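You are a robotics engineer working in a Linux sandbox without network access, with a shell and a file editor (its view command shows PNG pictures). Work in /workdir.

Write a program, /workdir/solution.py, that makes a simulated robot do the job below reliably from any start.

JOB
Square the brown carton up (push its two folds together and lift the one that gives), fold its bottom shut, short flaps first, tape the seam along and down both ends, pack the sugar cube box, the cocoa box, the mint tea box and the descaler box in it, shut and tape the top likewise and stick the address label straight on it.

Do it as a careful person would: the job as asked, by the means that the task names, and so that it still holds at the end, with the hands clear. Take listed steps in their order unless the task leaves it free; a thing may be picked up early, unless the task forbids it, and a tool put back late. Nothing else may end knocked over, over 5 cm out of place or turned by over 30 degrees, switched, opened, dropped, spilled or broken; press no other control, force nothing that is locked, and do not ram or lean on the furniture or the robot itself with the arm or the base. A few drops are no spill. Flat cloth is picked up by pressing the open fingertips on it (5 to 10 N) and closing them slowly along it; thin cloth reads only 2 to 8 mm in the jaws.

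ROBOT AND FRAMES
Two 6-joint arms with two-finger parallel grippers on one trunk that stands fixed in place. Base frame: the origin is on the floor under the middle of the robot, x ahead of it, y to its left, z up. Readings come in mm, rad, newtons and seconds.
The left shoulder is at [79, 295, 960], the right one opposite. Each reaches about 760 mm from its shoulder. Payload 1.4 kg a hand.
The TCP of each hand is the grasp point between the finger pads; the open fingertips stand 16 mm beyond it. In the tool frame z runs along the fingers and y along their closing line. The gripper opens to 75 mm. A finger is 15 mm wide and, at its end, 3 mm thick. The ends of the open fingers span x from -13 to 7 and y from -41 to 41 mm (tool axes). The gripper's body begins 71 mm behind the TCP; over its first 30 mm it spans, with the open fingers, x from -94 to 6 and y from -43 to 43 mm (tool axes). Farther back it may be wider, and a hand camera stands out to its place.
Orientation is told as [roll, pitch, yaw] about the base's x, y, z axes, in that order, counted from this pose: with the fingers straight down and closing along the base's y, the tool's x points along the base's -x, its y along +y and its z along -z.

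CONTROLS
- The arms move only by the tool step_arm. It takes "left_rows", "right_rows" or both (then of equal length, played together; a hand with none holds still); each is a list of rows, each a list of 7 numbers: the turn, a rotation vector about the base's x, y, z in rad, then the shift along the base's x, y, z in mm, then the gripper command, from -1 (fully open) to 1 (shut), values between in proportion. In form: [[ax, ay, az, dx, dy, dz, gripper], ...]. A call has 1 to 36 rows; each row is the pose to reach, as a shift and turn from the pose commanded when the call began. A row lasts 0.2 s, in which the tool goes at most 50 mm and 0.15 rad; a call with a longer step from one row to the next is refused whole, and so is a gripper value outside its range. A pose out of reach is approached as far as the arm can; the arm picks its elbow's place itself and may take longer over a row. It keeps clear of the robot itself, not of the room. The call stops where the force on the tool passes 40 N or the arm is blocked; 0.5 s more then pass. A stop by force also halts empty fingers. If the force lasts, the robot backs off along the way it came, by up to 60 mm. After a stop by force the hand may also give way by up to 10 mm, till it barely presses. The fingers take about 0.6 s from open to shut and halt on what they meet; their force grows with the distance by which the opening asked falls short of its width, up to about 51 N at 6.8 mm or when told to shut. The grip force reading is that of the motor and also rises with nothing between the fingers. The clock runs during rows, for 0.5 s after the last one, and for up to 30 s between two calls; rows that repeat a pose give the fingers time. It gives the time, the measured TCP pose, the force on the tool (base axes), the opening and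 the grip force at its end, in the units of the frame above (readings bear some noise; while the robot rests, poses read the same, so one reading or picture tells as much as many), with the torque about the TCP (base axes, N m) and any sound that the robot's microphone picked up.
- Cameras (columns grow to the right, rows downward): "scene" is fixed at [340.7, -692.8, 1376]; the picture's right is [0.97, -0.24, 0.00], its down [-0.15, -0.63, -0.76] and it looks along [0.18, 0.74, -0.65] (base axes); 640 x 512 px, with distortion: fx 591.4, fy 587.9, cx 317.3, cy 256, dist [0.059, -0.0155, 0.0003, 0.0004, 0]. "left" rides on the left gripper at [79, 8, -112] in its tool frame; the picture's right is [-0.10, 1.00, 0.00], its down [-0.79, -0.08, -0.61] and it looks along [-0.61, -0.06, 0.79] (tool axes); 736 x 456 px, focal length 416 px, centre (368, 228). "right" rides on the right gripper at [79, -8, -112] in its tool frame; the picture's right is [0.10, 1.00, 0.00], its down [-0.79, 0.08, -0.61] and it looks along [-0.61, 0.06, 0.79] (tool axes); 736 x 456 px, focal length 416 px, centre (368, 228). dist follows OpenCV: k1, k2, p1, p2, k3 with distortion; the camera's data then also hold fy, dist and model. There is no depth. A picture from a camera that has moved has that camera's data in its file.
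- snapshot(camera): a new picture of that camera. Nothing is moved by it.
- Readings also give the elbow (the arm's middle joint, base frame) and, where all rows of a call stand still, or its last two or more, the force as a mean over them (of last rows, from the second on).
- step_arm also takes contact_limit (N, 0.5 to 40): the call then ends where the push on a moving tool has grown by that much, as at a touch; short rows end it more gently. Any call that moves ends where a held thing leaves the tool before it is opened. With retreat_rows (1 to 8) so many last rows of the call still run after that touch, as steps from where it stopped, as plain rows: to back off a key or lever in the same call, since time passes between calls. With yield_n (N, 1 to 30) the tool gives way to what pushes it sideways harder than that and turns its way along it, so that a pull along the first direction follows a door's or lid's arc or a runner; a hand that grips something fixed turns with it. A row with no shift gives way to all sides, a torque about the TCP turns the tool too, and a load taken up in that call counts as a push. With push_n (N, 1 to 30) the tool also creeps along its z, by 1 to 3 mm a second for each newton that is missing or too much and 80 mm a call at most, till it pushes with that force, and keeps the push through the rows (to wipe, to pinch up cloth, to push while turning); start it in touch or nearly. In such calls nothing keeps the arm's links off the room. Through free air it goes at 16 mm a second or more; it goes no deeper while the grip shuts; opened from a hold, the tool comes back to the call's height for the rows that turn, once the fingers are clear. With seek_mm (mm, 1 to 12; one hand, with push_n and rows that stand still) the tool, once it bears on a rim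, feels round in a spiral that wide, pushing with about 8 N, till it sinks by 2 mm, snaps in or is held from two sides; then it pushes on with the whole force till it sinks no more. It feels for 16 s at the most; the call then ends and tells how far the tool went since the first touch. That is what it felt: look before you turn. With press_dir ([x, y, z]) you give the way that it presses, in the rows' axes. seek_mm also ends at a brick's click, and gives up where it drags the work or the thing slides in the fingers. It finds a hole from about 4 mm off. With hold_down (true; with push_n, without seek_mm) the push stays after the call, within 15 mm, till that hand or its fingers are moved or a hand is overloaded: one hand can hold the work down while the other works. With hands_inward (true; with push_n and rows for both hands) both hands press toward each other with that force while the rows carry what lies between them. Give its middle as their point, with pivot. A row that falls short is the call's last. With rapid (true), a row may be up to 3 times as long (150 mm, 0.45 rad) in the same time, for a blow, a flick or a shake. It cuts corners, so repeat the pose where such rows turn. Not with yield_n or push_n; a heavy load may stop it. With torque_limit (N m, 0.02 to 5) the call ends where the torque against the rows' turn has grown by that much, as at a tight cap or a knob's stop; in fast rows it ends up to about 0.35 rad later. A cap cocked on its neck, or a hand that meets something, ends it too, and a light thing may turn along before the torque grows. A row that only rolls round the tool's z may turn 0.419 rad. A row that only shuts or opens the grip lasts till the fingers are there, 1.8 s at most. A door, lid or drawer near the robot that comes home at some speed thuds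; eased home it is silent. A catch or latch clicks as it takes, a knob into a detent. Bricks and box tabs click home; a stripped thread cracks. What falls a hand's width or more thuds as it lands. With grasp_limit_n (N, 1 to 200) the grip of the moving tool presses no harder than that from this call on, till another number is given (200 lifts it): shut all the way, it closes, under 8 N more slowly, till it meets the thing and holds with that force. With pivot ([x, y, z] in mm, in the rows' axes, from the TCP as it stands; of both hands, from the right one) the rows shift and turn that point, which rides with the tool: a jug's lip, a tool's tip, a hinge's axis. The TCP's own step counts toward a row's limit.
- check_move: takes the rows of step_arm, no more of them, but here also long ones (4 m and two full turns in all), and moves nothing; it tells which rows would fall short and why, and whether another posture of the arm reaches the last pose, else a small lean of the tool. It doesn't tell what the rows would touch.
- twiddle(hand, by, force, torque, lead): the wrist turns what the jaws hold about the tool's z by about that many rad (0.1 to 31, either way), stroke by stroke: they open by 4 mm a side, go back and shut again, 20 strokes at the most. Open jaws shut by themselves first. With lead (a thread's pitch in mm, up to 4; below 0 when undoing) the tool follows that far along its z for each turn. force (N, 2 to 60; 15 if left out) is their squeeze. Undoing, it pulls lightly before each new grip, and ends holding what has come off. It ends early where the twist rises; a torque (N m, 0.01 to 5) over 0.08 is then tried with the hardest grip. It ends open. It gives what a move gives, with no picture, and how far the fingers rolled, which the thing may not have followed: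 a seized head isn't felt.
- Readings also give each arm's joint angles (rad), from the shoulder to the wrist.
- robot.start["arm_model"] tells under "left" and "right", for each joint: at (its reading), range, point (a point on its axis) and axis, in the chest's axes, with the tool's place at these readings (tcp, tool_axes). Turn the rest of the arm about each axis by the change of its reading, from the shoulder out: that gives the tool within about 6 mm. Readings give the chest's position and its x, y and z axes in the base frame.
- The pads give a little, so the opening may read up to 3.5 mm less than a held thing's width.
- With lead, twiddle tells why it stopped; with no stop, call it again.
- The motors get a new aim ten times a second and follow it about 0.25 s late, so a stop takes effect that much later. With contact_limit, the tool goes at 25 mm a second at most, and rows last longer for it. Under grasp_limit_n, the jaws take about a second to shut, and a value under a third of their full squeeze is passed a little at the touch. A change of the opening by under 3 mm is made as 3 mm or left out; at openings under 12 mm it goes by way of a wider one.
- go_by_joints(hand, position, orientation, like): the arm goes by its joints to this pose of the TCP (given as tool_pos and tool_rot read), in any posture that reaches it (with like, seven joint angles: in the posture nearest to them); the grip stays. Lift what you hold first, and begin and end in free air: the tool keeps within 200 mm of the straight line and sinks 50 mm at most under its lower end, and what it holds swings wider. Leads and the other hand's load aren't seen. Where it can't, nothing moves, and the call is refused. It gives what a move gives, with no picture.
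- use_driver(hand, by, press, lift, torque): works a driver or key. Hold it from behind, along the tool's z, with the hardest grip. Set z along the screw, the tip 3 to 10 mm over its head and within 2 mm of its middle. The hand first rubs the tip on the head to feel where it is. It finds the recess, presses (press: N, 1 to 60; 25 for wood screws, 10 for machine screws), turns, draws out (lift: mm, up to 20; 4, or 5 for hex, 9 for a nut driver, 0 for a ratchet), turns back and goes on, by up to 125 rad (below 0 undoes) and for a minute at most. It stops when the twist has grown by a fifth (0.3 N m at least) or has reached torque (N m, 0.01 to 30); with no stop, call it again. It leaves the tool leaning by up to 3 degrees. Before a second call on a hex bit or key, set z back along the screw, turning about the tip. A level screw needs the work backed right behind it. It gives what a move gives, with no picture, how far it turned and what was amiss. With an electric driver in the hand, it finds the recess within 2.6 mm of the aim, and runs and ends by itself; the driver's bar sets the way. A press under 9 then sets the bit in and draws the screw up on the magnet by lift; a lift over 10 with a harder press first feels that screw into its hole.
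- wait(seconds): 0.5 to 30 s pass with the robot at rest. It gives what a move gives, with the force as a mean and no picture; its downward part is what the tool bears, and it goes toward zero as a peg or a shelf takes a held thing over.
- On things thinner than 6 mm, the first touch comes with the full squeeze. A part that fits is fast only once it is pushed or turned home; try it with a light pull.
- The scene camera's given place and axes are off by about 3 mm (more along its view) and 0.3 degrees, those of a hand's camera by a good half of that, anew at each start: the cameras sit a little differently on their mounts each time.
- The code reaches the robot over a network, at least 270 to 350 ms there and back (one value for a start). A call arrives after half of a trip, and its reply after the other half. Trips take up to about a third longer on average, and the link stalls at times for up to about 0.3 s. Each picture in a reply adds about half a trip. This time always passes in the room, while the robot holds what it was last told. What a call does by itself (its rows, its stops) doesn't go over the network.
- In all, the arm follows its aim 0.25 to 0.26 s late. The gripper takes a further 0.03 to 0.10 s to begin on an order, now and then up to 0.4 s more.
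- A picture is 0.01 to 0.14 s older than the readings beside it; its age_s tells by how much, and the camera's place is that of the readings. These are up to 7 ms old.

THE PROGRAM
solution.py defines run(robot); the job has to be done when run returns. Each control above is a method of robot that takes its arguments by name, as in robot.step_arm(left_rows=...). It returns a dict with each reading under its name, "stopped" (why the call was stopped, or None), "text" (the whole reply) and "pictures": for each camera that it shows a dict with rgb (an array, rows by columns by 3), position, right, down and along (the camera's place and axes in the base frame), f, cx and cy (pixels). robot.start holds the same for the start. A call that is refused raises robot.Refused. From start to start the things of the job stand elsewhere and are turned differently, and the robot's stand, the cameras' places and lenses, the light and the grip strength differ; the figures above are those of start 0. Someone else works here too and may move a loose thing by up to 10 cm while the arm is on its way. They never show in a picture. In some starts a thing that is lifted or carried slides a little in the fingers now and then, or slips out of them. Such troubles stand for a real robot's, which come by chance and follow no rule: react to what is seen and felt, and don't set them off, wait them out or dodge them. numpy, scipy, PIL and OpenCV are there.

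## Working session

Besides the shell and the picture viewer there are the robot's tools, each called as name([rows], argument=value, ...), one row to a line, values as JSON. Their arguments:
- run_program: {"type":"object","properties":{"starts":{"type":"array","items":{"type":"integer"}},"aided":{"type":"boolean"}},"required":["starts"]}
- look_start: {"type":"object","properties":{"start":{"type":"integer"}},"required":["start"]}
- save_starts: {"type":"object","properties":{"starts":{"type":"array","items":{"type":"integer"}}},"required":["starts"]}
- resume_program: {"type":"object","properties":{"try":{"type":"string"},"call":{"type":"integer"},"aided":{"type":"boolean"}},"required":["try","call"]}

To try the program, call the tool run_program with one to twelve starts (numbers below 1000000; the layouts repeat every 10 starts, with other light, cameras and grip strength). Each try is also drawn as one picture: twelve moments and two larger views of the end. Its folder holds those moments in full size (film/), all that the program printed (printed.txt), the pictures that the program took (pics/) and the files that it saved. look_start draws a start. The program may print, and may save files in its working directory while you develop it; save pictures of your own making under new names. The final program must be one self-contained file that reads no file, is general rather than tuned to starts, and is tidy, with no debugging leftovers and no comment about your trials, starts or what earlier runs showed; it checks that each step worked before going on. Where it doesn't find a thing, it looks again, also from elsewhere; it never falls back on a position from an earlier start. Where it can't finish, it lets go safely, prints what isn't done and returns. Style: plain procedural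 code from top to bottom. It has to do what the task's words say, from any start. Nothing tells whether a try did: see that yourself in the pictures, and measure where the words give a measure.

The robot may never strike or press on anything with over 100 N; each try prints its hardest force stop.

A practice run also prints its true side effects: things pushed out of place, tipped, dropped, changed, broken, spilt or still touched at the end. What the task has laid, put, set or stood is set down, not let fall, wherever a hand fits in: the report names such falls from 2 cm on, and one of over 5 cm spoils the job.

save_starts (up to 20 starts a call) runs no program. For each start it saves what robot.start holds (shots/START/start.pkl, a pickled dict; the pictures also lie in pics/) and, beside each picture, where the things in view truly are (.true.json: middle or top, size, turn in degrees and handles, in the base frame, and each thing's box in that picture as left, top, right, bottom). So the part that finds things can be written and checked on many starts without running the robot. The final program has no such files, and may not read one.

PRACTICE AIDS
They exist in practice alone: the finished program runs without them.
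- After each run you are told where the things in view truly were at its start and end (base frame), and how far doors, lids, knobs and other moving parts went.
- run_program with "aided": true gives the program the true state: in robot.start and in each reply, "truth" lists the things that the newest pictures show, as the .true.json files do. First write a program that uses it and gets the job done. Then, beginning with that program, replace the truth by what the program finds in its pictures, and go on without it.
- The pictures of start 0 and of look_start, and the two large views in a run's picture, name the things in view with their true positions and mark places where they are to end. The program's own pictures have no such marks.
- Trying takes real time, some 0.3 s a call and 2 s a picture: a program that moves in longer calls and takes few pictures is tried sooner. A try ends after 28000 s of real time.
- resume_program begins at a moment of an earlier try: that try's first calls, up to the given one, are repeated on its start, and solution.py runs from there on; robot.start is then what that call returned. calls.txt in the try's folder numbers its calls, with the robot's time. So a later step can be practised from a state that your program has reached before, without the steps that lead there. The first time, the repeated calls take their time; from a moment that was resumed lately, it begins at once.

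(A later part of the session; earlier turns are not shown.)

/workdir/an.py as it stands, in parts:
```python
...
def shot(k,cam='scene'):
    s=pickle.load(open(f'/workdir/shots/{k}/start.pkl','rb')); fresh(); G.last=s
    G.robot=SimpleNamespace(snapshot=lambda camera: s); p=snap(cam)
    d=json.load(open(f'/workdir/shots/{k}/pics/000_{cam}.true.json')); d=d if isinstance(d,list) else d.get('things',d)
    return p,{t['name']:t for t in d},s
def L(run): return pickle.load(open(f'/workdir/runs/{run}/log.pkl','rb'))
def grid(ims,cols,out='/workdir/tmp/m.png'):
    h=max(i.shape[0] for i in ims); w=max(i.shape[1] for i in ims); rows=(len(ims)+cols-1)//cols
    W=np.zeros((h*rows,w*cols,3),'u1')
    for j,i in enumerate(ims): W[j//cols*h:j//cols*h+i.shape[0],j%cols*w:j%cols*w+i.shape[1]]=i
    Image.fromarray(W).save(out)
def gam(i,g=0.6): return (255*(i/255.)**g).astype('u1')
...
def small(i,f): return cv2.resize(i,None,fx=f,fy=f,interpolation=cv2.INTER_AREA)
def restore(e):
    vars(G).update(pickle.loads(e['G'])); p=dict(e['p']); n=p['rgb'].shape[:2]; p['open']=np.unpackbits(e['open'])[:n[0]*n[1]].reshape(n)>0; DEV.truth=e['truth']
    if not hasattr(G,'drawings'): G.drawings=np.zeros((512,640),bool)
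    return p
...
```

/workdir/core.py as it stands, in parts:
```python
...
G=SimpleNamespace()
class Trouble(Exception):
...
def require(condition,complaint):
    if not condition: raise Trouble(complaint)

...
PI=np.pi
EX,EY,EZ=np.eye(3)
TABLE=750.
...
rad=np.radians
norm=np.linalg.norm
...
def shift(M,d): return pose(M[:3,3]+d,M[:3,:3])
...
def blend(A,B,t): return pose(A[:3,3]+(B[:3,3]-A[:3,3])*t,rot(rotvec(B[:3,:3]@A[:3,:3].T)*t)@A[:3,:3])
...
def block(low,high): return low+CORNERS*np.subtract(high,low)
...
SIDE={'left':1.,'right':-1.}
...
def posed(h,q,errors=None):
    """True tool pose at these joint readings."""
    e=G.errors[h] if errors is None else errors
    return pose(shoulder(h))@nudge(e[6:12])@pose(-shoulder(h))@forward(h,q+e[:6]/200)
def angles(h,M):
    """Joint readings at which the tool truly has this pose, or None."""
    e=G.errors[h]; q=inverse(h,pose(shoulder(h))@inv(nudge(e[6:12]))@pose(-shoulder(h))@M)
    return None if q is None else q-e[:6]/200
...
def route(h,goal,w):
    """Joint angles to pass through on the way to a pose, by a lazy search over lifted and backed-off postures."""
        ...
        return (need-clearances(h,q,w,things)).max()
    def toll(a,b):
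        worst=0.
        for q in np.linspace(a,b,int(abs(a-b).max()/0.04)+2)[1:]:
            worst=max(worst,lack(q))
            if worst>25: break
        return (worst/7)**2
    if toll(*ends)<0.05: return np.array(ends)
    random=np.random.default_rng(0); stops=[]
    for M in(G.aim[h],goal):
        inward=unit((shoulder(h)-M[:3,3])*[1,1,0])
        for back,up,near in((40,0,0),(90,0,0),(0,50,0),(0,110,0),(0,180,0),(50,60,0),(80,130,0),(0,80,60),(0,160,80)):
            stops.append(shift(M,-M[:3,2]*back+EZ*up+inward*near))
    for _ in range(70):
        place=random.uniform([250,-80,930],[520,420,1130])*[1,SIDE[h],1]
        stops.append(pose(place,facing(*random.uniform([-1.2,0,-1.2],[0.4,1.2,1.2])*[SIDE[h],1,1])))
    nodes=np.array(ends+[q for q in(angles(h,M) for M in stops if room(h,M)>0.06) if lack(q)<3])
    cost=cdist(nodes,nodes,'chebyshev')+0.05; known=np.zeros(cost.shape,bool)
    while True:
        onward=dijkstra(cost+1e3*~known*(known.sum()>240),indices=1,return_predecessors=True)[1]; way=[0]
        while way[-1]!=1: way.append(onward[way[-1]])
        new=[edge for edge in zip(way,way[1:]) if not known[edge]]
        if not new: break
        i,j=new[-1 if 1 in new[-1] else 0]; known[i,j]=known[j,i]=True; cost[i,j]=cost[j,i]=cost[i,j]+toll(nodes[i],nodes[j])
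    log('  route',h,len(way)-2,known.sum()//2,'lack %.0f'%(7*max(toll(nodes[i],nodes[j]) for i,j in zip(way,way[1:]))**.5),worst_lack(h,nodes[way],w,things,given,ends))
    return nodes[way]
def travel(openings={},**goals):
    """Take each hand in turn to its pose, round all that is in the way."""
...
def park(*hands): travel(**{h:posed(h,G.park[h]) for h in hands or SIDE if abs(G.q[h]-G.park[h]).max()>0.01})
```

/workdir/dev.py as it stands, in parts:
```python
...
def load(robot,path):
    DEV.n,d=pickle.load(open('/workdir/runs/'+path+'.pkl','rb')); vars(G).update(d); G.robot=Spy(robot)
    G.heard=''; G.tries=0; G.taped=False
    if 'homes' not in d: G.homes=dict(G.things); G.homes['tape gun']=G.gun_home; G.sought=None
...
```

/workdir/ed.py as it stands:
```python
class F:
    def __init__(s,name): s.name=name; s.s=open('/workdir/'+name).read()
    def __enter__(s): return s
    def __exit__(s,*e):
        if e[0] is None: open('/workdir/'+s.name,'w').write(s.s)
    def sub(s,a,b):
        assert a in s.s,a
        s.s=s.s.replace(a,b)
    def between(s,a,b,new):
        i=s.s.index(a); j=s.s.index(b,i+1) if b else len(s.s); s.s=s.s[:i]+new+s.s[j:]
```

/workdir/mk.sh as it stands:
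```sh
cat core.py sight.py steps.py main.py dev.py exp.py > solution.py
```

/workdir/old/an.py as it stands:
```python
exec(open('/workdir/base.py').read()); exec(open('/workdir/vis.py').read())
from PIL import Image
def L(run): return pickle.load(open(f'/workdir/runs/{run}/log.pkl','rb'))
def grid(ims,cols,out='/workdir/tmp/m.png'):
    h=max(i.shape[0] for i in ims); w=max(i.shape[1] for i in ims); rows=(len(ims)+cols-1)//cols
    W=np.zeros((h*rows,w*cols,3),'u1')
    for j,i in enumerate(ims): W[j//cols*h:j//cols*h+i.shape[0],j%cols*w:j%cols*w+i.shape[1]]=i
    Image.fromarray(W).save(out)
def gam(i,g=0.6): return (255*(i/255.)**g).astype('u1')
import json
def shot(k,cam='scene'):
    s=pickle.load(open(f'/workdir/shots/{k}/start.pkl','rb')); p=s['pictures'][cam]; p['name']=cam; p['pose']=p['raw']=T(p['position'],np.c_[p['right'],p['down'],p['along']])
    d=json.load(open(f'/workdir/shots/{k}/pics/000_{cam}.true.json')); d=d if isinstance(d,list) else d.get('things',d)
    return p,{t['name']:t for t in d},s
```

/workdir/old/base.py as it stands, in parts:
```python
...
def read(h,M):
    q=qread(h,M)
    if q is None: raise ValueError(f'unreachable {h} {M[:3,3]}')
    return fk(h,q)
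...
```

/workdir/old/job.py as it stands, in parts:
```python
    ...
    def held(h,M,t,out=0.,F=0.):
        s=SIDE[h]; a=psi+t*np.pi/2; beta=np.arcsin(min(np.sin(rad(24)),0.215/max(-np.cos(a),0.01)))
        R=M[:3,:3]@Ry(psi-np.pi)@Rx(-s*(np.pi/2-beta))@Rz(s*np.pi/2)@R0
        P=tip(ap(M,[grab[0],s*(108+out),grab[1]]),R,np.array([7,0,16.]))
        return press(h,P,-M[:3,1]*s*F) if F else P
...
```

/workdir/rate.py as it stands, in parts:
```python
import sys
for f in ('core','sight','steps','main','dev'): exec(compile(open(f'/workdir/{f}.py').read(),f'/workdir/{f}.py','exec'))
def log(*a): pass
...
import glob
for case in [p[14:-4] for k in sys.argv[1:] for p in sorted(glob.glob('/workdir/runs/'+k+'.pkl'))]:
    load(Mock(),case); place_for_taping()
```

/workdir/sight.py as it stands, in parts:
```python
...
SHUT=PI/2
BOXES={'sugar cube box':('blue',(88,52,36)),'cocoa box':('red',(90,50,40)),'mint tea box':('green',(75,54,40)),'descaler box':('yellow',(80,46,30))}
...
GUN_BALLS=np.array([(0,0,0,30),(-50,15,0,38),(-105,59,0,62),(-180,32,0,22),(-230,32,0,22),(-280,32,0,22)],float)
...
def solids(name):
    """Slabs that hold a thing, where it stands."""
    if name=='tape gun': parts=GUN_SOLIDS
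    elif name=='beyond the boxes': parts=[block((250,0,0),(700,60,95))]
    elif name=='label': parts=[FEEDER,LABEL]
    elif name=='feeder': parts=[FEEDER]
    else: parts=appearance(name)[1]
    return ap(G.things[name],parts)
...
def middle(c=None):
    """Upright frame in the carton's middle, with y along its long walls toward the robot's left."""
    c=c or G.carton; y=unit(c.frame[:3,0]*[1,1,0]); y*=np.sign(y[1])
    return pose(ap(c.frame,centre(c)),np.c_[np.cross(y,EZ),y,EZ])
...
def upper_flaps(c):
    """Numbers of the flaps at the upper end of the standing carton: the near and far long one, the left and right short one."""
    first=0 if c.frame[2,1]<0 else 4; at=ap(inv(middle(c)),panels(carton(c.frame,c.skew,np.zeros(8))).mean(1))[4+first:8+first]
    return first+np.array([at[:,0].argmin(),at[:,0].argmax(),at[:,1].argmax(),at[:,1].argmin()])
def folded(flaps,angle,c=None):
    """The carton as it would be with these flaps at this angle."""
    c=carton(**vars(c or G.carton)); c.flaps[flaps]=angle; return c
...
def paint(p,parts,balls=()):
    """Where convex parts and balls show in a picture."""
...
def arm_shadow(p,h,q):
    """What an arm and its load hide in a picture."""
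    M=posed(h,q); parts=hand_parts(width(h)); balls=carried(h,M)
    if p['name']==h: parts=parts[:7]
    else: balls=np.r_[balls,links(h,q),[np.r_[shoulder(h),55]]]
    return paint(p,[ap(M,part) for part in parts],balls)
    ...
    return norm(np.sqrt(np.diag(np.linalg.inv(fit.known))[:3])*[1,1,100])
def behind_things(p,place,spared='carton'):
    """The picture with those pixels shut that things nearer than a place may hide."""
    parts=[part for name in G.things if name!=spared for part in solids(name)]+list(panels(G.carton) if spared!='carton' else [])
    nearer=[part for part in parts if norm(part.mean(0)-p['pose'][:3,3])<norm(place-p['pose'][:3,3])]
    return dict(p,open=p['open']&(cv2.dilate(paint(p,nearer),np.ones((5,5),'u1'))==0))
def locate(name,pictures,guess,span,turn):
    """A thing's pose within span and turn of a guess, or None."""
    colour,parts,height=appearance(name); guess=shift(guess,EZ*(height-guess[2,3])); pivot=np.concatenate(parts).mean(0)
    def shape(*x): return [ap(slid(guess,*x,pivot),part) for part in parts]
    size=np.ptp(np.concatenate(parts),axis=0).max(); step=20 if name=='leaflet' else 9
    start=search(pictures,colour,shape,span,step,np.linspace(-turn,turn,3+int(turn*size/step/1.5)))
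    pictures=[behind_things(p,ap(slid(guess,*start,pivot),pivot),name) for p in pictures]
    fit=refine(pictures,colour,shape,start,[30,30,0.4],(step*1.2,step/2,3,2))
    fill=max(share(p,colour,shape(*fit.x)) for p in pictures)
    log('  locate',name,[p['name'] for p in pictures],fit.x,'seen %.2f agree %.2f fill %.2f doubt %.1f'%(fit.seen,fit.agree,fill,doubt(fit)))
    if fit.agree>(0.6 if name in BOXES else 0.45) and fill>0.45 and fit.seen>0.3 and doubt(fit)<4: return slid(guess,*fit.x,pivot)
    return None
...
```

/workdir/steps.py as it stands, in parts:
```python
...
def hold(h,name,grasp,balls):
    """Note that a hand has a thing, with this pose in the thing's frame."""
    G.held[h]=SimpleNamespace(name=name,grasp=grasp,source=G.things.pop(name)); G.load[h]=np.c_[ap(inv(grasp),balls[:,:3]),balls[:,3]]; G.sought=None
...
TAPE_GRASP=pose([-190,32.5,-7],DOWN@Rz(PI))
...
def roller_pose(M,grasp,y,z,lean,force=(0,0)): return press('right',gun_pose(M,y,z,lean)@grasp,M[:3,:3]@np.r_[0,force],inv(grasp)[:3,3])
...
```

```bash
cd /workdir && grep -n 'label' runs/110_start49/dbg.txt | head; grep -n 'label' runs/103_start39/dbg.txt | head -4; sed -n '/== 1 find/,/== 2/p' runs/110_start49/dbg.txt | cut -c1-150; ls runs/110_start49/pics | head -50 | tr '\n' ' '
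```

```text
55:  locate label ['scene'] [ -23.1 -175.6    0.3] seen 0.34 agree 0.57 fill 0.82 doubt 2.7
56:  SEE label [607.  44. 825.] 15 err [ -40.8 -189.8    0. ] 9.9
755:  locate label ['scene'] [  36.8 -151.5   -0.7] seen 1.00 agree 0.33 fill 0.96 doubt 1.6
785:  locate label ['scene'] [  33.9 -150.4   -0.7] seen 1.00 agree 0.30 fill 0.96 doubt 1.7
817:  locate label ['scene'] [  35.9 -151.2   -0.7] seen 1.00 agree 0.32 fill 0.96 doubt 1.8
54:  locate label ['scene'] [ 8.2 11.5  0.1] seen 1.00 agree 1.00 fill 0.97 doubt 0.6
55:  SEE label [638. 232. 825.] 5 err [ 6.8 -5.1  0. ] 0.1
814:== 23 peel the label off 115s 08:43:51
816:  locate label ['left'] [ 1.3  4.7 -0. ] seen 0.97 agree 0.79 fill 0.89 doubt 0.3
== 1 find the things 16s 09:48:35
  carton ['scene'] [-0. -0.] [0. 0.] seen 0.88 agree 0.82 doubt 0.3 cover 55769
  SEE carton [ 457. -115.  756.] 83 sk 2 [0 0 0 0 0 0 0 0]
  locate leaflet ['scene'] [-13.5 -57.7   0.3] seen 0.61 agree 0.58 fill 0.80 doubt 0.8
  SEE leaflet [ 699. -155.  750.] 15
  locate tape gun ['scene'] [-27.   -3.6  -0. ] seen 1.00 agree 0.90 fill 0.96 doubt 0.7
  SEE tape gun [ 602. -447.  779.] -1 err [8.7 8.1 0. ] 0.5
  locate label ['scene'] [ -23.1 -175.6    0.3] seen 0.34 agree 0.57 fill 0.82 doubt 2.7
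  SEE label [607.  44. 825.] 15 err [ -40.8 -189.8    0. ] 9.9
  locate sugar cube box ['scene'] [-253.5  -33.     1.8] seen 0.00 agree 0.00 fill 0.00 doubt 58.3
#64 t=121 L [381.3 248.  959.9] e=[ 0.  -1.1 -0.6] F=[-5.3  0.9 -1.1] w=75.0; 
  locate sugar cube box ['left'] [-85.1 -59.4  -0.4] seen 0.55 agree 0.70 fill 0.86 doubt 0.6
  SEE sugar cube box [355. 181. 768.] -21 err [5.6 4.9 0. ] -0.4
  locate mint tea box ['scene'] [-253.5  -37.5    0.7] seen 0.00 agree 0.00 fill 0.00 doubt 58.3
#66 t=125 L [381.8 247.9 959.7] e=[ 0.5 -1.2 -0.8] F=[-3.2  0.6 -1.4] w=75.0; 
  locate mint tea box ['left'] [ 75.4 -39.9  -0.2] seen 1.00 agree 1.00 fill 0.88 doubt 0.3
  SEE mint tea box [515. 200. 770.] -13 err [7.4 5.1 0. ] 0.6
  locate descaler box ['scene'] [75.6 64.5  0.6] seen 0.54 agree 1.00 fill 0.99 doubt 0.9
  SEE descaler box [516. 305. 765.] 36 err [ 6.9 -1.9  0. ] 0.3
  locate cocoa box ['scene'] [-253.5  -33.     1.8] seen 0.00 agree 0.00 fill 0.00 doubt 58.3
#68 t=128 L [381.3 248.  959.8] e=[ 0.  -1.1 -0.7] F=[-3.3  0.6 -1.2] w=75.0; 
  locate cocoa box ['left'] [-83.2  40.8   0.1] seen 0.38 agree 1.00 fill 0.77 doubt 0.6
  SEE cocoa box [357. 281. 770.] 5 err [5.9 1.3 0. ] -0.2
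SAVED 1 call 69
== 2 open the carton 21s 09:48:57
000_left.json 000_left.png 000_right.json 000_right.png 000_scene.json 000_scene.png 001_scene.json 001_scene.png 005_scene.json 005_scene.png 006_scene.json 006_scene.png 007_right.json 007_right.png 011_right.json 011_right.png 014_right.json 014_right.png 016_right.json 016_right.png 019_right.json 019_right.png 021_right.json 021_right.png 024_right.json 024_right.png 026_right.json 026_right.png 029_right.json 029_right.png 033_right.json 033_right.png 035_right.json 035_right.png 038_right.json 038_right.png 040_right.json 040_right.png 043_left.json 043_left.png 047_left.json 047_left.png 050_left.json 050_left.png 052_left.json 052_left.png 055_left.json 055_left.png 057_left.json 057_left.png 
```

```bash
cd /workdir && cat > tmp/v.py <<'E'
exec(open('/workdir/an.py').read())
E=L('110_start49'); e=[e for e in E if e['stage']==1][0]; p=restore(e); a=gam(p['rgb']); b=a.copy(); b[~p['open']]=b[~p['open']]//2+np.array([60,0,60],'u1')
print(G.park); print(G.errors); grid([a,b],2)
E
python3 tmp/v.py
```

```text
{'left': array([-0.9,  0. ,  1.7,  1.2,  1.6,  0. ]), 'right': array([-0.9,  0. ,  1.7,  1.2,  1.6,  0. ])}
{'left': array([-0. ,  5.1,  0.3, -9.9,  5. ,  4.5, -4.7, -0.3,  1.6,  0.8, -4.2,  0. ,  0.3,  1.4, -4.9, -1.2, -0.3, -0.3]), 'right': array([  0.5,  -1.3,   1.8, -20.4,  -4.4,   0.7, -12.2,  -0.1,  -2.3,  -2.2,  -1.5,   0.2,  -0.9,  -0.2,  -2.3,  -0.4,  -0.4,  -0.2]), 'scene': array([-0.7, -0.4,  4.6,  0.2, -1.1,  1.2])}
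```

View /workdir/tmp/m.png

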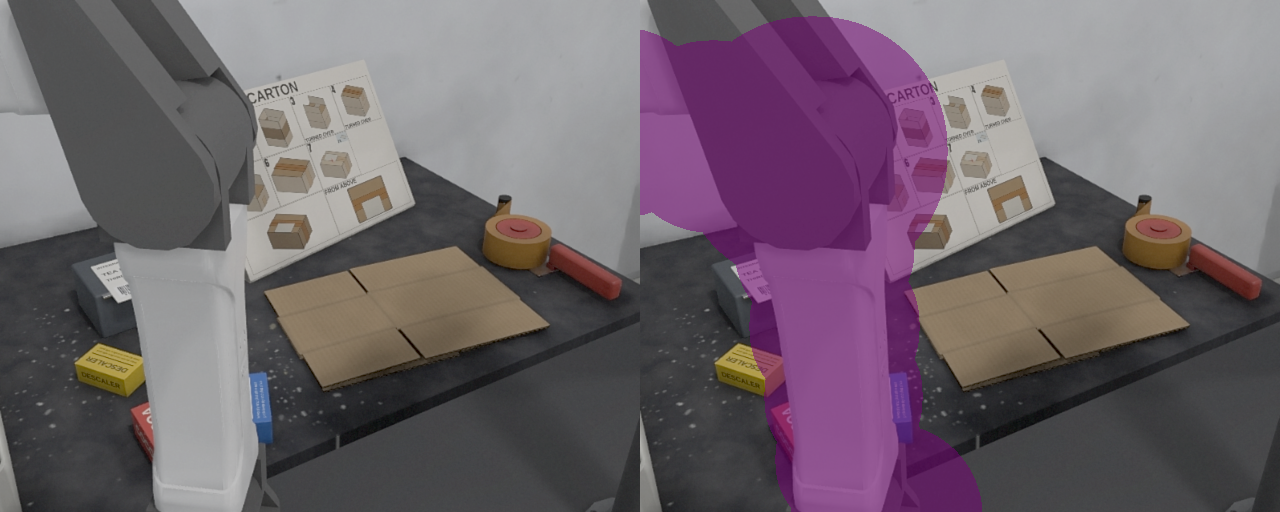

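```bash
cd /workdir && cat > tmp/v.py <<'E'
exec(open('/workdir/an.py').read())
import glob
for k in sorted(int(os.path.basename(d)) for d in glob.glob('/workdir/shots/*')):
    p,T,s=shot(k); 
    G.opening={h:75 for h in SIDE}
    table=paint(p,[block((280,-430,TABLE),(660,330,TABLE+150))]); core=paint(p,[block((350,-250,TABLE),(600,60,TABLE+180))]); out=[]
    for h in SIDE:
        def hid(q): m=arm_shadow(p,h,q); return (m&table).sum()/table.sum(),(m&core).sum()/core.sum()
        old=min([np.r_[swing,bends,PI/2,0] for swing in(-0.9,-1.4,-0.4) for bends in((0,1.7,1.2),(-0.5,2.1,1.2))],key=lambda q: (arm_shadow(p,h,q)&table).sum()+400*abs(q[0]+0.9))
        if hid(old)[0]>0.08:
            res=sorted([(round(hid(np.r_[sw,b,PI/2,0])[0],2),sw,b) for sw in(-2.3,-1.9,-1.4,-0.9,-0.4,0) for b in((0,1.7,1.2),(-0.5,2.1,1.2),(-1,2.4,1.4),(0.6,1.9,0.5),(-0.9,2.8,1.1))])
            out.append((h,old[:4],np.round(hid(old),2).tolist(),[(float(a),b,c) for a,b,c in res[:3]]))
    if out: print(k,p['pose'][:3,3].round(),*out)
print(k)
E
python3 tmp/v.py | cut -c1-260; grep -h -A1 "locate .*scene" runs/103*/dbg.txt runs/110*/dbg.txt | grep -B1 SEE | grep locate | awk '{s=$(NF-6); if (s<0.7) print}' | cut -c1-120
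```

```text
49 [-239.  407. 1347.] ('left', array([-0.9,  0. ,  1.7,  1.2]), [0.34, 0.06], [(0.08, -1.9, (0.6, 1.9, 0.5)), (0.1, -1.4, (0.6, 1.9, 0.5)), (0.13, -2.3, (0.6, 1.9, 0.5))])
49
  locate tape gun ['scene'] [27.3  9.   0.2] seen 0.61 agree 0.93 fill 0.99 doubt 0.5
  locate tape gun ['scene'] [-8.1 59.5  0. ] seen 0.62 agree 0.98 fill 0.98 doubt 0.4
  locate cocoa box ['scene'] [-0.  -0.5  0. ] seen 0.54 agree 1.00 fill 0.81 doubt 0.9
  locate mint tea box ['scene'] [-0.4 -0.3  0. ] seen 0.52 agree 0.98 fill 0.95 doubt 1.0
  locate cocoa box ['scene'] [-0.   0.1 -0. ] seen 0.68 agree 1.00 fill 0.83 doubt 0.7
  locate mint tea box ['scene'] [ 0.1 -0.1 -0. ] seen 0.53 agree 1.00 fill 0.95 doubt 1.0
  locate mint tea box ['scene'] [-0.   0.2  0. ] seen 0.62 agree 1.00 fill 0.96 doubt 0.8
  locate descaler box ['scene'] [ 39.8 -25.    0.1] seen 0.60 agree 1.00 fill 0.96 doubt 1.5
  locate tape gun ['scene'] [ 17.1 -74.9   0.1] seen 0.65 agree 1.00 fill 0.99 doubt 0.4
  locate sugar cube box ['scene'] [ 0.4 -0.3  0. ] seen 0.52 agree 1.00 fill 0.99 doubt 1.2
  locate mint tea box ['scene'] [-0.1 -0.4 -0. ] seen 0.55 agree 1.00 fill 0.96 doubt 1.1
  locate tape gun ['scene'] [ 40.3 -35.2   0.2] seen 0.55 agree 1.00 fill 0.99 doubt 0.5
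  locate descaler box ['scene'] [110.3  96.1  -0.1] seen 0.65 agree 1.00 fill 0.97 doubt 1.4
  locate descaler box ['scene'] [-0.1 -0.1  0. ] seen 0.65 agree 1.00 fill 0.96 doubt 1.4
  locate descaler box ['scene'] [0.1 0.1 0. ] seen 0.65 agree 1.00 fill 0.97 doubt 1.4
  locate tape gun ['scene'] [-11.3  60.6   0. ] seen 0.68 agree 0.92 fill 0.99 doubt 0.3
  locate tape gun ['scene'] [-3.1  0.2 -0. ] seen 0.68 agree 0.94 fill 1.00 doubt 0.3
  locate descaler box ['scene'] [ 38.8 -17.4   0.1] seen 0.52 agree 1.00 fill 0.98 doubt 1.5
  locate tape gun ['scene'] [-59.9 -39.9   0. ] seen 0.50 agree 1.00 fill 0.99 doubt 0.5
  locate leaflet ['scene'] [-13.5 -57.7   0.3] seen 0.61 agree 0.58 fill 0.80 doubt 0.8
  locate label ['scene'] [ -23.1 -175.6    0.3] seen 0.34 agree 0.57 fill 0.82 doubt 2.7
  locate descaler box ['scene'] [75.6 64.5  0.6] seen 0.54 agree 1.00 fill 0.99 doubt 0.9
```

```bash
cd /workdir && python3 - <<'E'
import pickle,glob,os,numpy as np
for k in sorted(int(os.path.basename(d)) for d in glob.glob('/workdir/shots/*')):
    s=pickle.load(open(f'/workdir/shots/{k}/start.pkl','rb')); p=s['pictures']['scene']; print(k,np.round(p['position']).astype(int).tolist(),round(p['f']),end='; ')
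E
```

```text
0 [341, -693, 1376] 591; 1 [325, -593, 1451] 576; 2 [197, -557, 1466] 658; 3 [389, -762, 1404] 623; 4 [290, -745, 1391] 592; 5 [-98, -804, 2283] 677; 6 [374, -560, 1600] 574; 7 [322, -534, 1575] 605; 8 [375, -703, 1375] 563; 9 [409, -644, 1524] 591; 10 [195, -406, 1602] 593; 11 [292, -617, 1477] 612; 12 [246, -498, 1545] 677; 13 [292, -699, 1473] 599; 14 [-26, -930, 1624] 677; 15 [344, -661, 1504] 564; 16 [377, -543, 1615] 578; 17 [187, -851, 1728] 677; 18 [50, -841, 1693] 677; 19 [304, -615, 1540] 578; 20 [286, -660, 1406] 587; 21 [287, -570, 1463] 580; 22 [285, -482, 1569] 654; 23 [236, -1000, 1649] 677; 24 [70, -968, 1623] 677; 25 [318, -574, 1578] 581; 26 [131, -698, 1373] 605; 27 [150, -540, 1496] 656; 28 [379, -631, 1480] 573; 29 [344, -535, 1620] 594; 30 [266, -512, 1628] 639; 31 [461, -494, 1576] 599; 32 [290, -447, 1599] 674; 33 [91, -851, 1770] 677; 34 [273, -675, 1482] 635; 35 [380, -591, 1578] 575; 36 [61, -873, 1713] 677; 37 [233, -580, 1503] 643; 38 [345, -656, 1445] 562; 39 [265, -509, 1624] 602; 40 [216, -561, 1490] 598; 41 [330, -643, 1385] 573; 42 [192, -525, 1499] 673; 43 [382, -744, 1430] 622; 44 [279, -639, 1523] 677; 45 [155, 498, 1697] 606; 46 [361, -583, 1579] 605; 47 [306, -674, 1428] 647; 48 [410, -688, 1400] 574; 49 [-239, 407, 1347] 677; 
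```

save_starts(starts=[200,201,202,203,204,205,206,207,208,209,210,211,212,213,214,215,216,217,218,219])

```text
shots/200: start.pkl, pics/000_scene.true.json, pics/000_right.true.json, pics/000_left.true.json
shots/201: start.pkl, pics/000_scene.true.json, pics/000_right.true.json, pics/000_left.true.json
shots/202: start.pkl, pics/000_scene.true.json, pics/000_right.true.json, pics/000_left.true.json
shots/203: start.pkl, pics/000_scene.true.json, pics/000_right.true.json, pics/000_left.true.json
shots/204: start.pkl, pics/000_scene.true.json, pics/000_right.true.json, pics/000_left.true.json
shots/205: start.pkl, pics/000_scene.true.json, pics/000_right.true.json, pics/000_left.true.json
shots/206: start.pkl, pics/000_scene.true.json, pics/000_right.true.json, pics/000_left.true.json
shots/207: start.pkl, pics/000_scene.true.json, pics/000_right.true.json, pics/000_left.true.json
shots/208: start.pkl, pics/000_scene.true.json, pics/000_right.true.json, pics/000_left.true.json
shots/209: start.pkl, pics/000_scene.true.json, pics/000_right.true.json, pics/000_left.true.json
shots/210: start.pkl, pics/000_scene.true.json, pics/000_right.true.json, pics/000_left.true.json
shots/211: start.pkl, pics/000_scene.true.json, pics/000_right.true.json, pics/000_left.true.json
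shots/212: start.pkl, pics/000_scene.true.json, pics/000_right.true.json, pics/000_left.true.json
shots/213: start.pkl, pics/000_scene.true.json, pics/000_right.true.json, pics/000_left.true.json
shots/214: start.pkl, pics/000_scene.true.json, pics/000_right.true.json, pics/000_left.true.json
shots/215: start.pkl, pics/000_scene.true.json, pics/000_right.true.json, pics/000_left.true.json
shots/216: start.pkl, pics/000_scene.true.json, pics/000_right.true.json, pics/000_left.true.json
shots/217: start.pkl, pics/000_scene.true.json, pics/000_right.true.json, pics/000_left.true.json
shots/218: start.pkl, pics/000_scene.true.json, pics/000_right.true.json, pics/000_left.true.json
shots/219: start.pkl, pics/000_scene.true.json, pics/000_right.true.json, pics/000_left.true.json
```

save_starts(starts=[220,221,222,223,224,225,226,227,228,229,230,231,232,233,234,235,236,237,238,239])

```text
shots/220: start.pkl, pics/000_scene.true.json, pics/000_right.true.json, pics/000_left.true.json
shots/221: start.pkl, pics/000_scene.true.json, pics/000_right.true.json, pics/000_left.true.json
shots/222: start.pkl, pics/000_scene.true.json, pics/000_right.true.json, pics/000_left.true.json
shots/223: start.pkl, pics/000_scene.true.json, pics/000_right.true.json, pics/000_left.true.json
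shots/224: start.pkl, pics/000_scene.true.json, pics/000_right.true.json, pics/000_left.true.json
shots/225: start.pkl, pics/000_scene.true.json, pics/000_right.true.json, pics/000_left.true.json
shots/226: start.pkl, pics/000_scene.true.json, pics/000_right.true.json, pics/000_left.true.json
shots/227: start.pkl, pics/000_scene.true.json, pics/000_right.true.json, pics/000_left.true.json
shots/228: start.pkl, pics/000_scene.true.json, pics/000_right.true.json, pics/000_left.true.json
shots/229: start.pkl, pics/000_scene.true.json, pics/000_right.true.json, pics/000_left.true.json
shots/230: start.pkl, pics/000_scene.true.json, pics/000_right.true.json, pics/000_left.true.json
shots/231: start.pkl, pics/000_scene.true.json, pics/000_right.true.json, pics/000_left.true.json
shots/232: start.pkl, pics/000_scene.true.json, pics/000_right.true.json, pics/000_left.true.json
shots/233: start.pkl, pics/000_scene.true.json, pics/000_right.true.json, pics/000_left.true.json
shots/234: start.pkl, pics/000_scene.true.json, pics/000_right.true.json, pics/000_left.true.json
shots/235: start.pkl, pics/000_scene.true.json, pics/000_right.true.json, pics/000_left.true.json
shots/236: start.pkl, pics/000_scene.true.json, pics/000_right.true.json, pics/000_left.true.json
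shots/237: start.pkl, pics/000_scene.true.json, pics/000_right.true.json, pics/000_left.true.json
shots/238: start.pkl, pics/000_scene.true.json, pics/000_right.true.json, pics/000_left.true.json
shots/239: start.pkl, pics/000_scene.true.json, pics/000_right.true.json, pics/000_left.true.json
```

save_starts(starts=[240,241,242,243,244,245,246,247,248,249,250,251,252,253,254,255,256,257,258,259])

```text
shots/240: start.pkl, pics/000_scene.true.json, pics/000_right.true.json, pics/000_left.true.json
shots/241: start.pkl, pics/000_scene.true.json, pics/000_right.true.json, pics/000_left.true.json
shots/242: start.pkl, pics/000_scene.true.json, pics/000_right.true.json, pics/000_left.true.json
shots/243: start.pkl, pics/000_scene.true.json, pics/000_right.true.json, pics/000_left.true.json
shots/244: start.pkl, pics/000_scene.true.json, pics/000_right.true.json, pics/000_left.true.json
shots/245: start.pkl, pics/000_scene.true.json, pics/000_right.true.json, pics/000_left.true.json
shots/246: start.pkl, pics/000_scene.true.json, pics/000_right.true.json, pics/000_left.true.json
shots/247: start.pkl, pics/000_scene.true.json, pics/000_right.true.json, pics/000_left.true.json
shots/248: start.pkl, pics/000_scene.true.json, pics/000_right.true.json, pics/000_left.true.json
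shots/249: start.pkl, pics/000_scene.true.json, pics/000_right.true.json, pics/000_left.true.json
shots/250: start.pkl, pics/000_scene.true.json, pics/000_right.true.json, pics/000_left.true.json
shots/251: start.pkl, pics/000_scene.true.json, pics/000_right.true.json, pics/000_left.true.json
shots/252: start.pkl, pics/000_scene.true.json, pics/000_right.true.json, pics/000_left.true.json
shots/253: start.pkl, pics/000_scene.true.json, pics/000_right.true.json, pics/000_left.true.json
shots/254: start.pkl, pics/000_scene.true.json, pics/000_right.true.json, pics/000_left.true.json
shots/255: start.pkl, pics/000_scene.true.json, pics/000_right.true.json, pics/000_left.true.json
shots/256: start.pkl, pics/000_scene.true.json, pics/000_right.true.json, pics/000_left.true.json
shots/257: start.pkl, pics/000_scene.true.json, pics/000_right.true.json, pics/000_left.true.json
shots/258: start.pkl, pics/000_scene.true.json, pics/000_right.true.json, pics/000_left.true.json
shots/259: start.pkl, pics/000_scene.true.json, pics/000_right.true.json, pics/000_left.true.json
```

```bash
cd /workdir && cat > tmp/v.py <<'E'
exec(open('/workdir/an.py').read())
import glob
ims=[]
for k in sorted(int(os.path.basename(d)) for d in glob.glob('/workdir/shots/*')):
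    p,T,s=shot(k); P=p['pose'][:3,3]
    G.opening={h:75 for h in SIDE}
    table=paint(p,[block((280,-430,TABLE),(660,330,TABLE+150))]); core=paint(p,[block((350,-250,TABLE),(600,60,TABLE+180))]); out=[]
    for h in SIDE:
        def hid(q): m=arm_shadow(p,h,q); return (m&table).sum()/table.sum(),(m&core).sum()/core.sum()
        old=min([np.r_[swing,bends,PI/2,0] for swing in(-0.9,-1.4,-0.4) for bends in((0,1.7,1.2),(-0.5,2.1,1.2))],key=lambda q: (arm_shadow(p,h,q)&table).sum()+400*abs(q[0]+0.9))
        if hid(old)[0]>0.04:
            res=sorted([(round(hid(np.r_[sw,b,PI/2,0])[0],2),sw,b) for sw in(-1.9,-1.4,-0.9,-0.4,0) for b in((0,1.7,1.2),(-0.5,2.1,1.2),(0.6,1.3,1.0),(0.9,0.9,0.9))])
            out.append((h,old[:4].tolist(),np.round(hid(old),2).tolist(),[(float(a),b,c) for a,b,c in res[:2]]))
    if out or P[1]>-380 or P[0]>480 or P[0]<-20: print(k,P.round(),round(p['f']),*out); ims.append(small(gam(p['rgb']),0.5))
grid(ims,5)
E
python3 tmp/v.py | cut -c1-200
```

```text
5 [ -98. -804. 2283.] 677
14 [ -26. -930. 1624.] 677 ('right', [-1.4, -0.5, 2.1, 1.2], [0.07, 0.0], [(0.0, -1.9, (-0.5, 2.1, 1.2)), (0.0, -1.9, (0, 1.7, 1.2))])
45 [ 155.  498. 1697.] 606
49 [-239.  407. 1347.] 677 ('left', [-0.9, 0.0, 1.7, 1.2], [0.34, 0.06], [(0.05, -1.9, (0.9, 0.9, 0.9)), (0.06, -1.4, (0.9, 0.9, 0.9))])
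241 [ 489. -678. 1366.] 593
```

View /workdir/tmp/m.png

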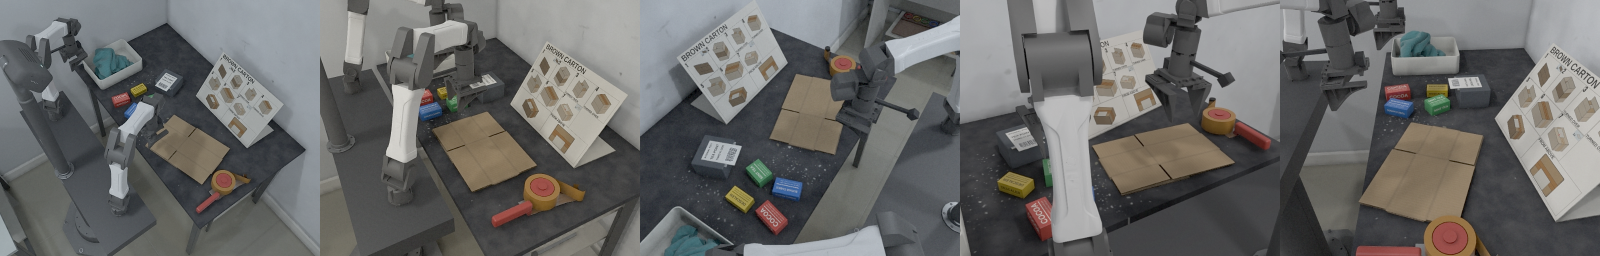

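```bash
cd /workdir && grep -h "locate label" runs/103*/dbg.txt runs/110*/dbg.txt | awk '{print $3,$(NF-6),$(NF-4)}' | sort | tr '\n' ';' ; python3 - <<'E'
from ed import F
with F('sight.py') as f:
    f.sub('''def behind_things(p,place,spared='carton'):''','''def without(p,parts): return dict(p,open=p['open']&(cv2.dilate(paint(p,parts),np.ones((5,5),'u1'))==0))
def behind_things(p,place,spared='carton'):''')
    f.sub('''    nearer=[part for part in parts if norm(part.mean(0)-p['pose'][:3,3])<norm(place-p['pose'][:3,3])]
    return dict(p,open=p['open']&(cv2.dilate(paint(p,nearer),np.ones((5,5),'u1'))==0))''','''    return without(p,[part for part in parts if norm(part.mean(0)-p['pose'][:3,3])<norm(place-p['pose'][:3,3])])''')
    f.sub('''    size=np.ptp(np.concatenate(parts),axis=0).max(); step=20 if name=='leaflet' else 9
''','''    size=np.ptp(np.concatenate(parts),axis=0).max(); step=20 if name=='leaflet' else 9
    if name=='label': pictures=[without(p,solids('leaflet')) for p in pictures]
''')
    f.sub("if fit.agree>(0.6 if name in BOXES else 0.45) and","if fit.agree>(0.45 if name in('leaflet','tape gun') else 0.6) and")
with F('core.py') as f:
    f.sub('''    random=np.random.default_rng(0); stops=[]
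''','''    random=np.random.default_rng(G.tries); stops=[]
    for t,up in product((0.25,0.5,0.75),(60,120,190)): stops+=[shift(M,EZ*up) for M in(blend(G.aim[h],goal,t),posed(h,ends[0]*(1-t)+ends[1]*t))]
''')
    f.sub("known.sum()>240","known.sum()>700")
    f.sub('''    return nodes[way]
''','''    require(max(toll(nodes[i],nodes[j]) for i,j in zip(way,way[1:]))<13,f'the {h} arm has no free way'); return nodes[way]
''')
    f.sub('''            if worst>25: break
        return (worst/7)**2''','''            if worst>25: return 100.
        return (worst/7)**2''')
E
cat > tmp/rt.py <<'E'
import sys
for f in ('core','sight','steps','main','dev'): exec(compile(open(f'/workdir/{f}.py').read(),f'/workdir/{f}.py','exec'))
def log(*a): print(case,*a,end=' ')
class Mock: Refused=KeyError; start=None
def width(h): return G.opening[h]
import glob
for case in [p[14:-4] for k in sys.argv[1:] for p in sorted(glob.glob('/workdir/runs/'+k+'.pkl'))]:
    load(Mock(),case); M=middle(); before=G.carton
    G.q['left']=G.park['left']; hold('right','tape gun',TAPE_GRASP,GUN_BALLS); G.opening['right']=22; home=shift(G.held['right'].source@TAPE_GRASP,EZ*45)
    for A,B,c in((roller_pose(M,TAPE_GRASP,146,91,rad(30)),home,folded(upper_flaps(G.carton),SHUT)),(home,roller_pose(M,TAPE_GRASP,-150,16,0),before)):
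        G.carton=c; G.aim['right']=A; G.q['right']=angles('right',A); t=time.time()
        try: route('right',B,22)
        except Exception as e: print(repr(e),end='')
        print('%.0fs'%(time.time()-t),end=' | '); case=''
    print()
E
python3 tmp/rt.py '110*/st_8' '110*/st_20' | tr -s ' '
```

```text
['left'] 0.86 0.90;['left'] 0.88 0.91;['left'] 0.91 0.78;['left'] 0.93 0.76;['left'] 0.97 0.79;['left'] 1.00 0.50;['left'] 1.00 0.81;['scene'] 0.34 0.57;['scene'] 0.81 1.00;['scene'] 0.84 1.00;['scene'] 0.97 1.00;['scene'] 0.99 1.00;['scene'] 0.99 1.00;['scene'] 0.99 1.00;['scene'] 1.00 0.30;['scene'] 1.00 0.32;['scene'] 1.00 0.33;['scene'] 1.00 1.00;['scene'] 1.00 1.00;['scene'] 1.00 1.00;['scene'] 1.00 1.00;['scene'] 1.00 1.00;['scene'] 1.00 1.00;['scene'] 1.00 1.00;['scene'] 1.00 1.00;['scene'] 1.00 1.00;['scene'] 1.00 1.00;['scene'] 1.00 1.00;['scene'] 1.00 1.00;['scene'] 1.00 1.00;['scene'] 1.00 1.00;['scene'] 1.00 1.00;['scene'] 1.00 1.00;['scene'] 1.00 1.00;['scene'] 1.00 1.00;['scene'] 1.00 1.00;['scene'] 1.00 1.00;['scene'] 1.00 1.00;['scene'] 1.00 1.00;['scene'] 1.00 1.00;['scene'] 1.00 1.00;['scene'] 1.00 1.00;['scene'] 1.00 1.00;['scene'] 1.00 1.00;['scene'] 1.00 1.00;['scene'] 1.00 1.00;['scene'] 1.00 1.00;['scene'] 1.00 1.00;['scene'] 1.00 1.00;['scene'] 1.00 1.00;['scene'] 1.00 1.00;['scene'] 1.00 1.00;['scene'] 1.00 1.00;['scene'] 1.00 1.00;['scene'] 1.00 1.00;['scene'] 1.00 1.00;['scene'] 1.00 1.00;['scene'] 1.00 1.00;['scene'] 1.00 1.00;['scene'] 1.00 1.00;['scene'] 1.00 1.00;['scene'] 1.00 1.00;['scene'] 1.00 1.00;['scene'] 1.00 1.00;['scene'] 1.00 1.00;['scene'] 1.00 1.00;['scene'] 1.00 1.00;['scene'] 1.00 1.00;110_start40/st_8 route right 2 95 lack 0 5s | route right 2 35 lack 0 2s | 
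110_start41/st_8 route right 2 108 lack 1 5s | route right 2 57 lack 0 2s | 
110_start42/st_8 route right 2 107 lack 0 5s | route right 2 47 lack 0 2s | 
110_start43/st_8 route right 3 38 lack 0 2s | route right 2 53 lack 0 3s | 
110_start46/st_8 route right 3 115 lack 0 6s | route right 2 48 lack 0 3s | 
110_start47/st_8 route right 2 103 lack 0 6s | route right 2 48 lack 0 3s | 
110_start48/st_8 route right 4 62 lack 0 4s | route right 2 44 lack 0 2s | 
110_start49/st_8 route right 3 129 lack 2 6s | route right 2 45 lack 0 2s | 
110_start40/st_20 route right 1 22 lack 0 1s | route right 1 13 lack 0 1s | 
110_start42/st_20 route right 2 42 lack 0 3s | route right 2 32 lack 1 2s | 
110_start43/st_20 route right 2 27 lack 0 2s | route right 1 17 lack 0 1s | 
110_start46/st_20 route right 2 29 lack 0 2s | route right 1 17 lack 0 1s | 
110_start47/st_20 route right 1 25 lack 0 2s | route right 1 16 lack 0 1s | 
110_start49/st_20 route right 2 52 lack 0 3s | route right 2 31 lack 0 2s | 
```

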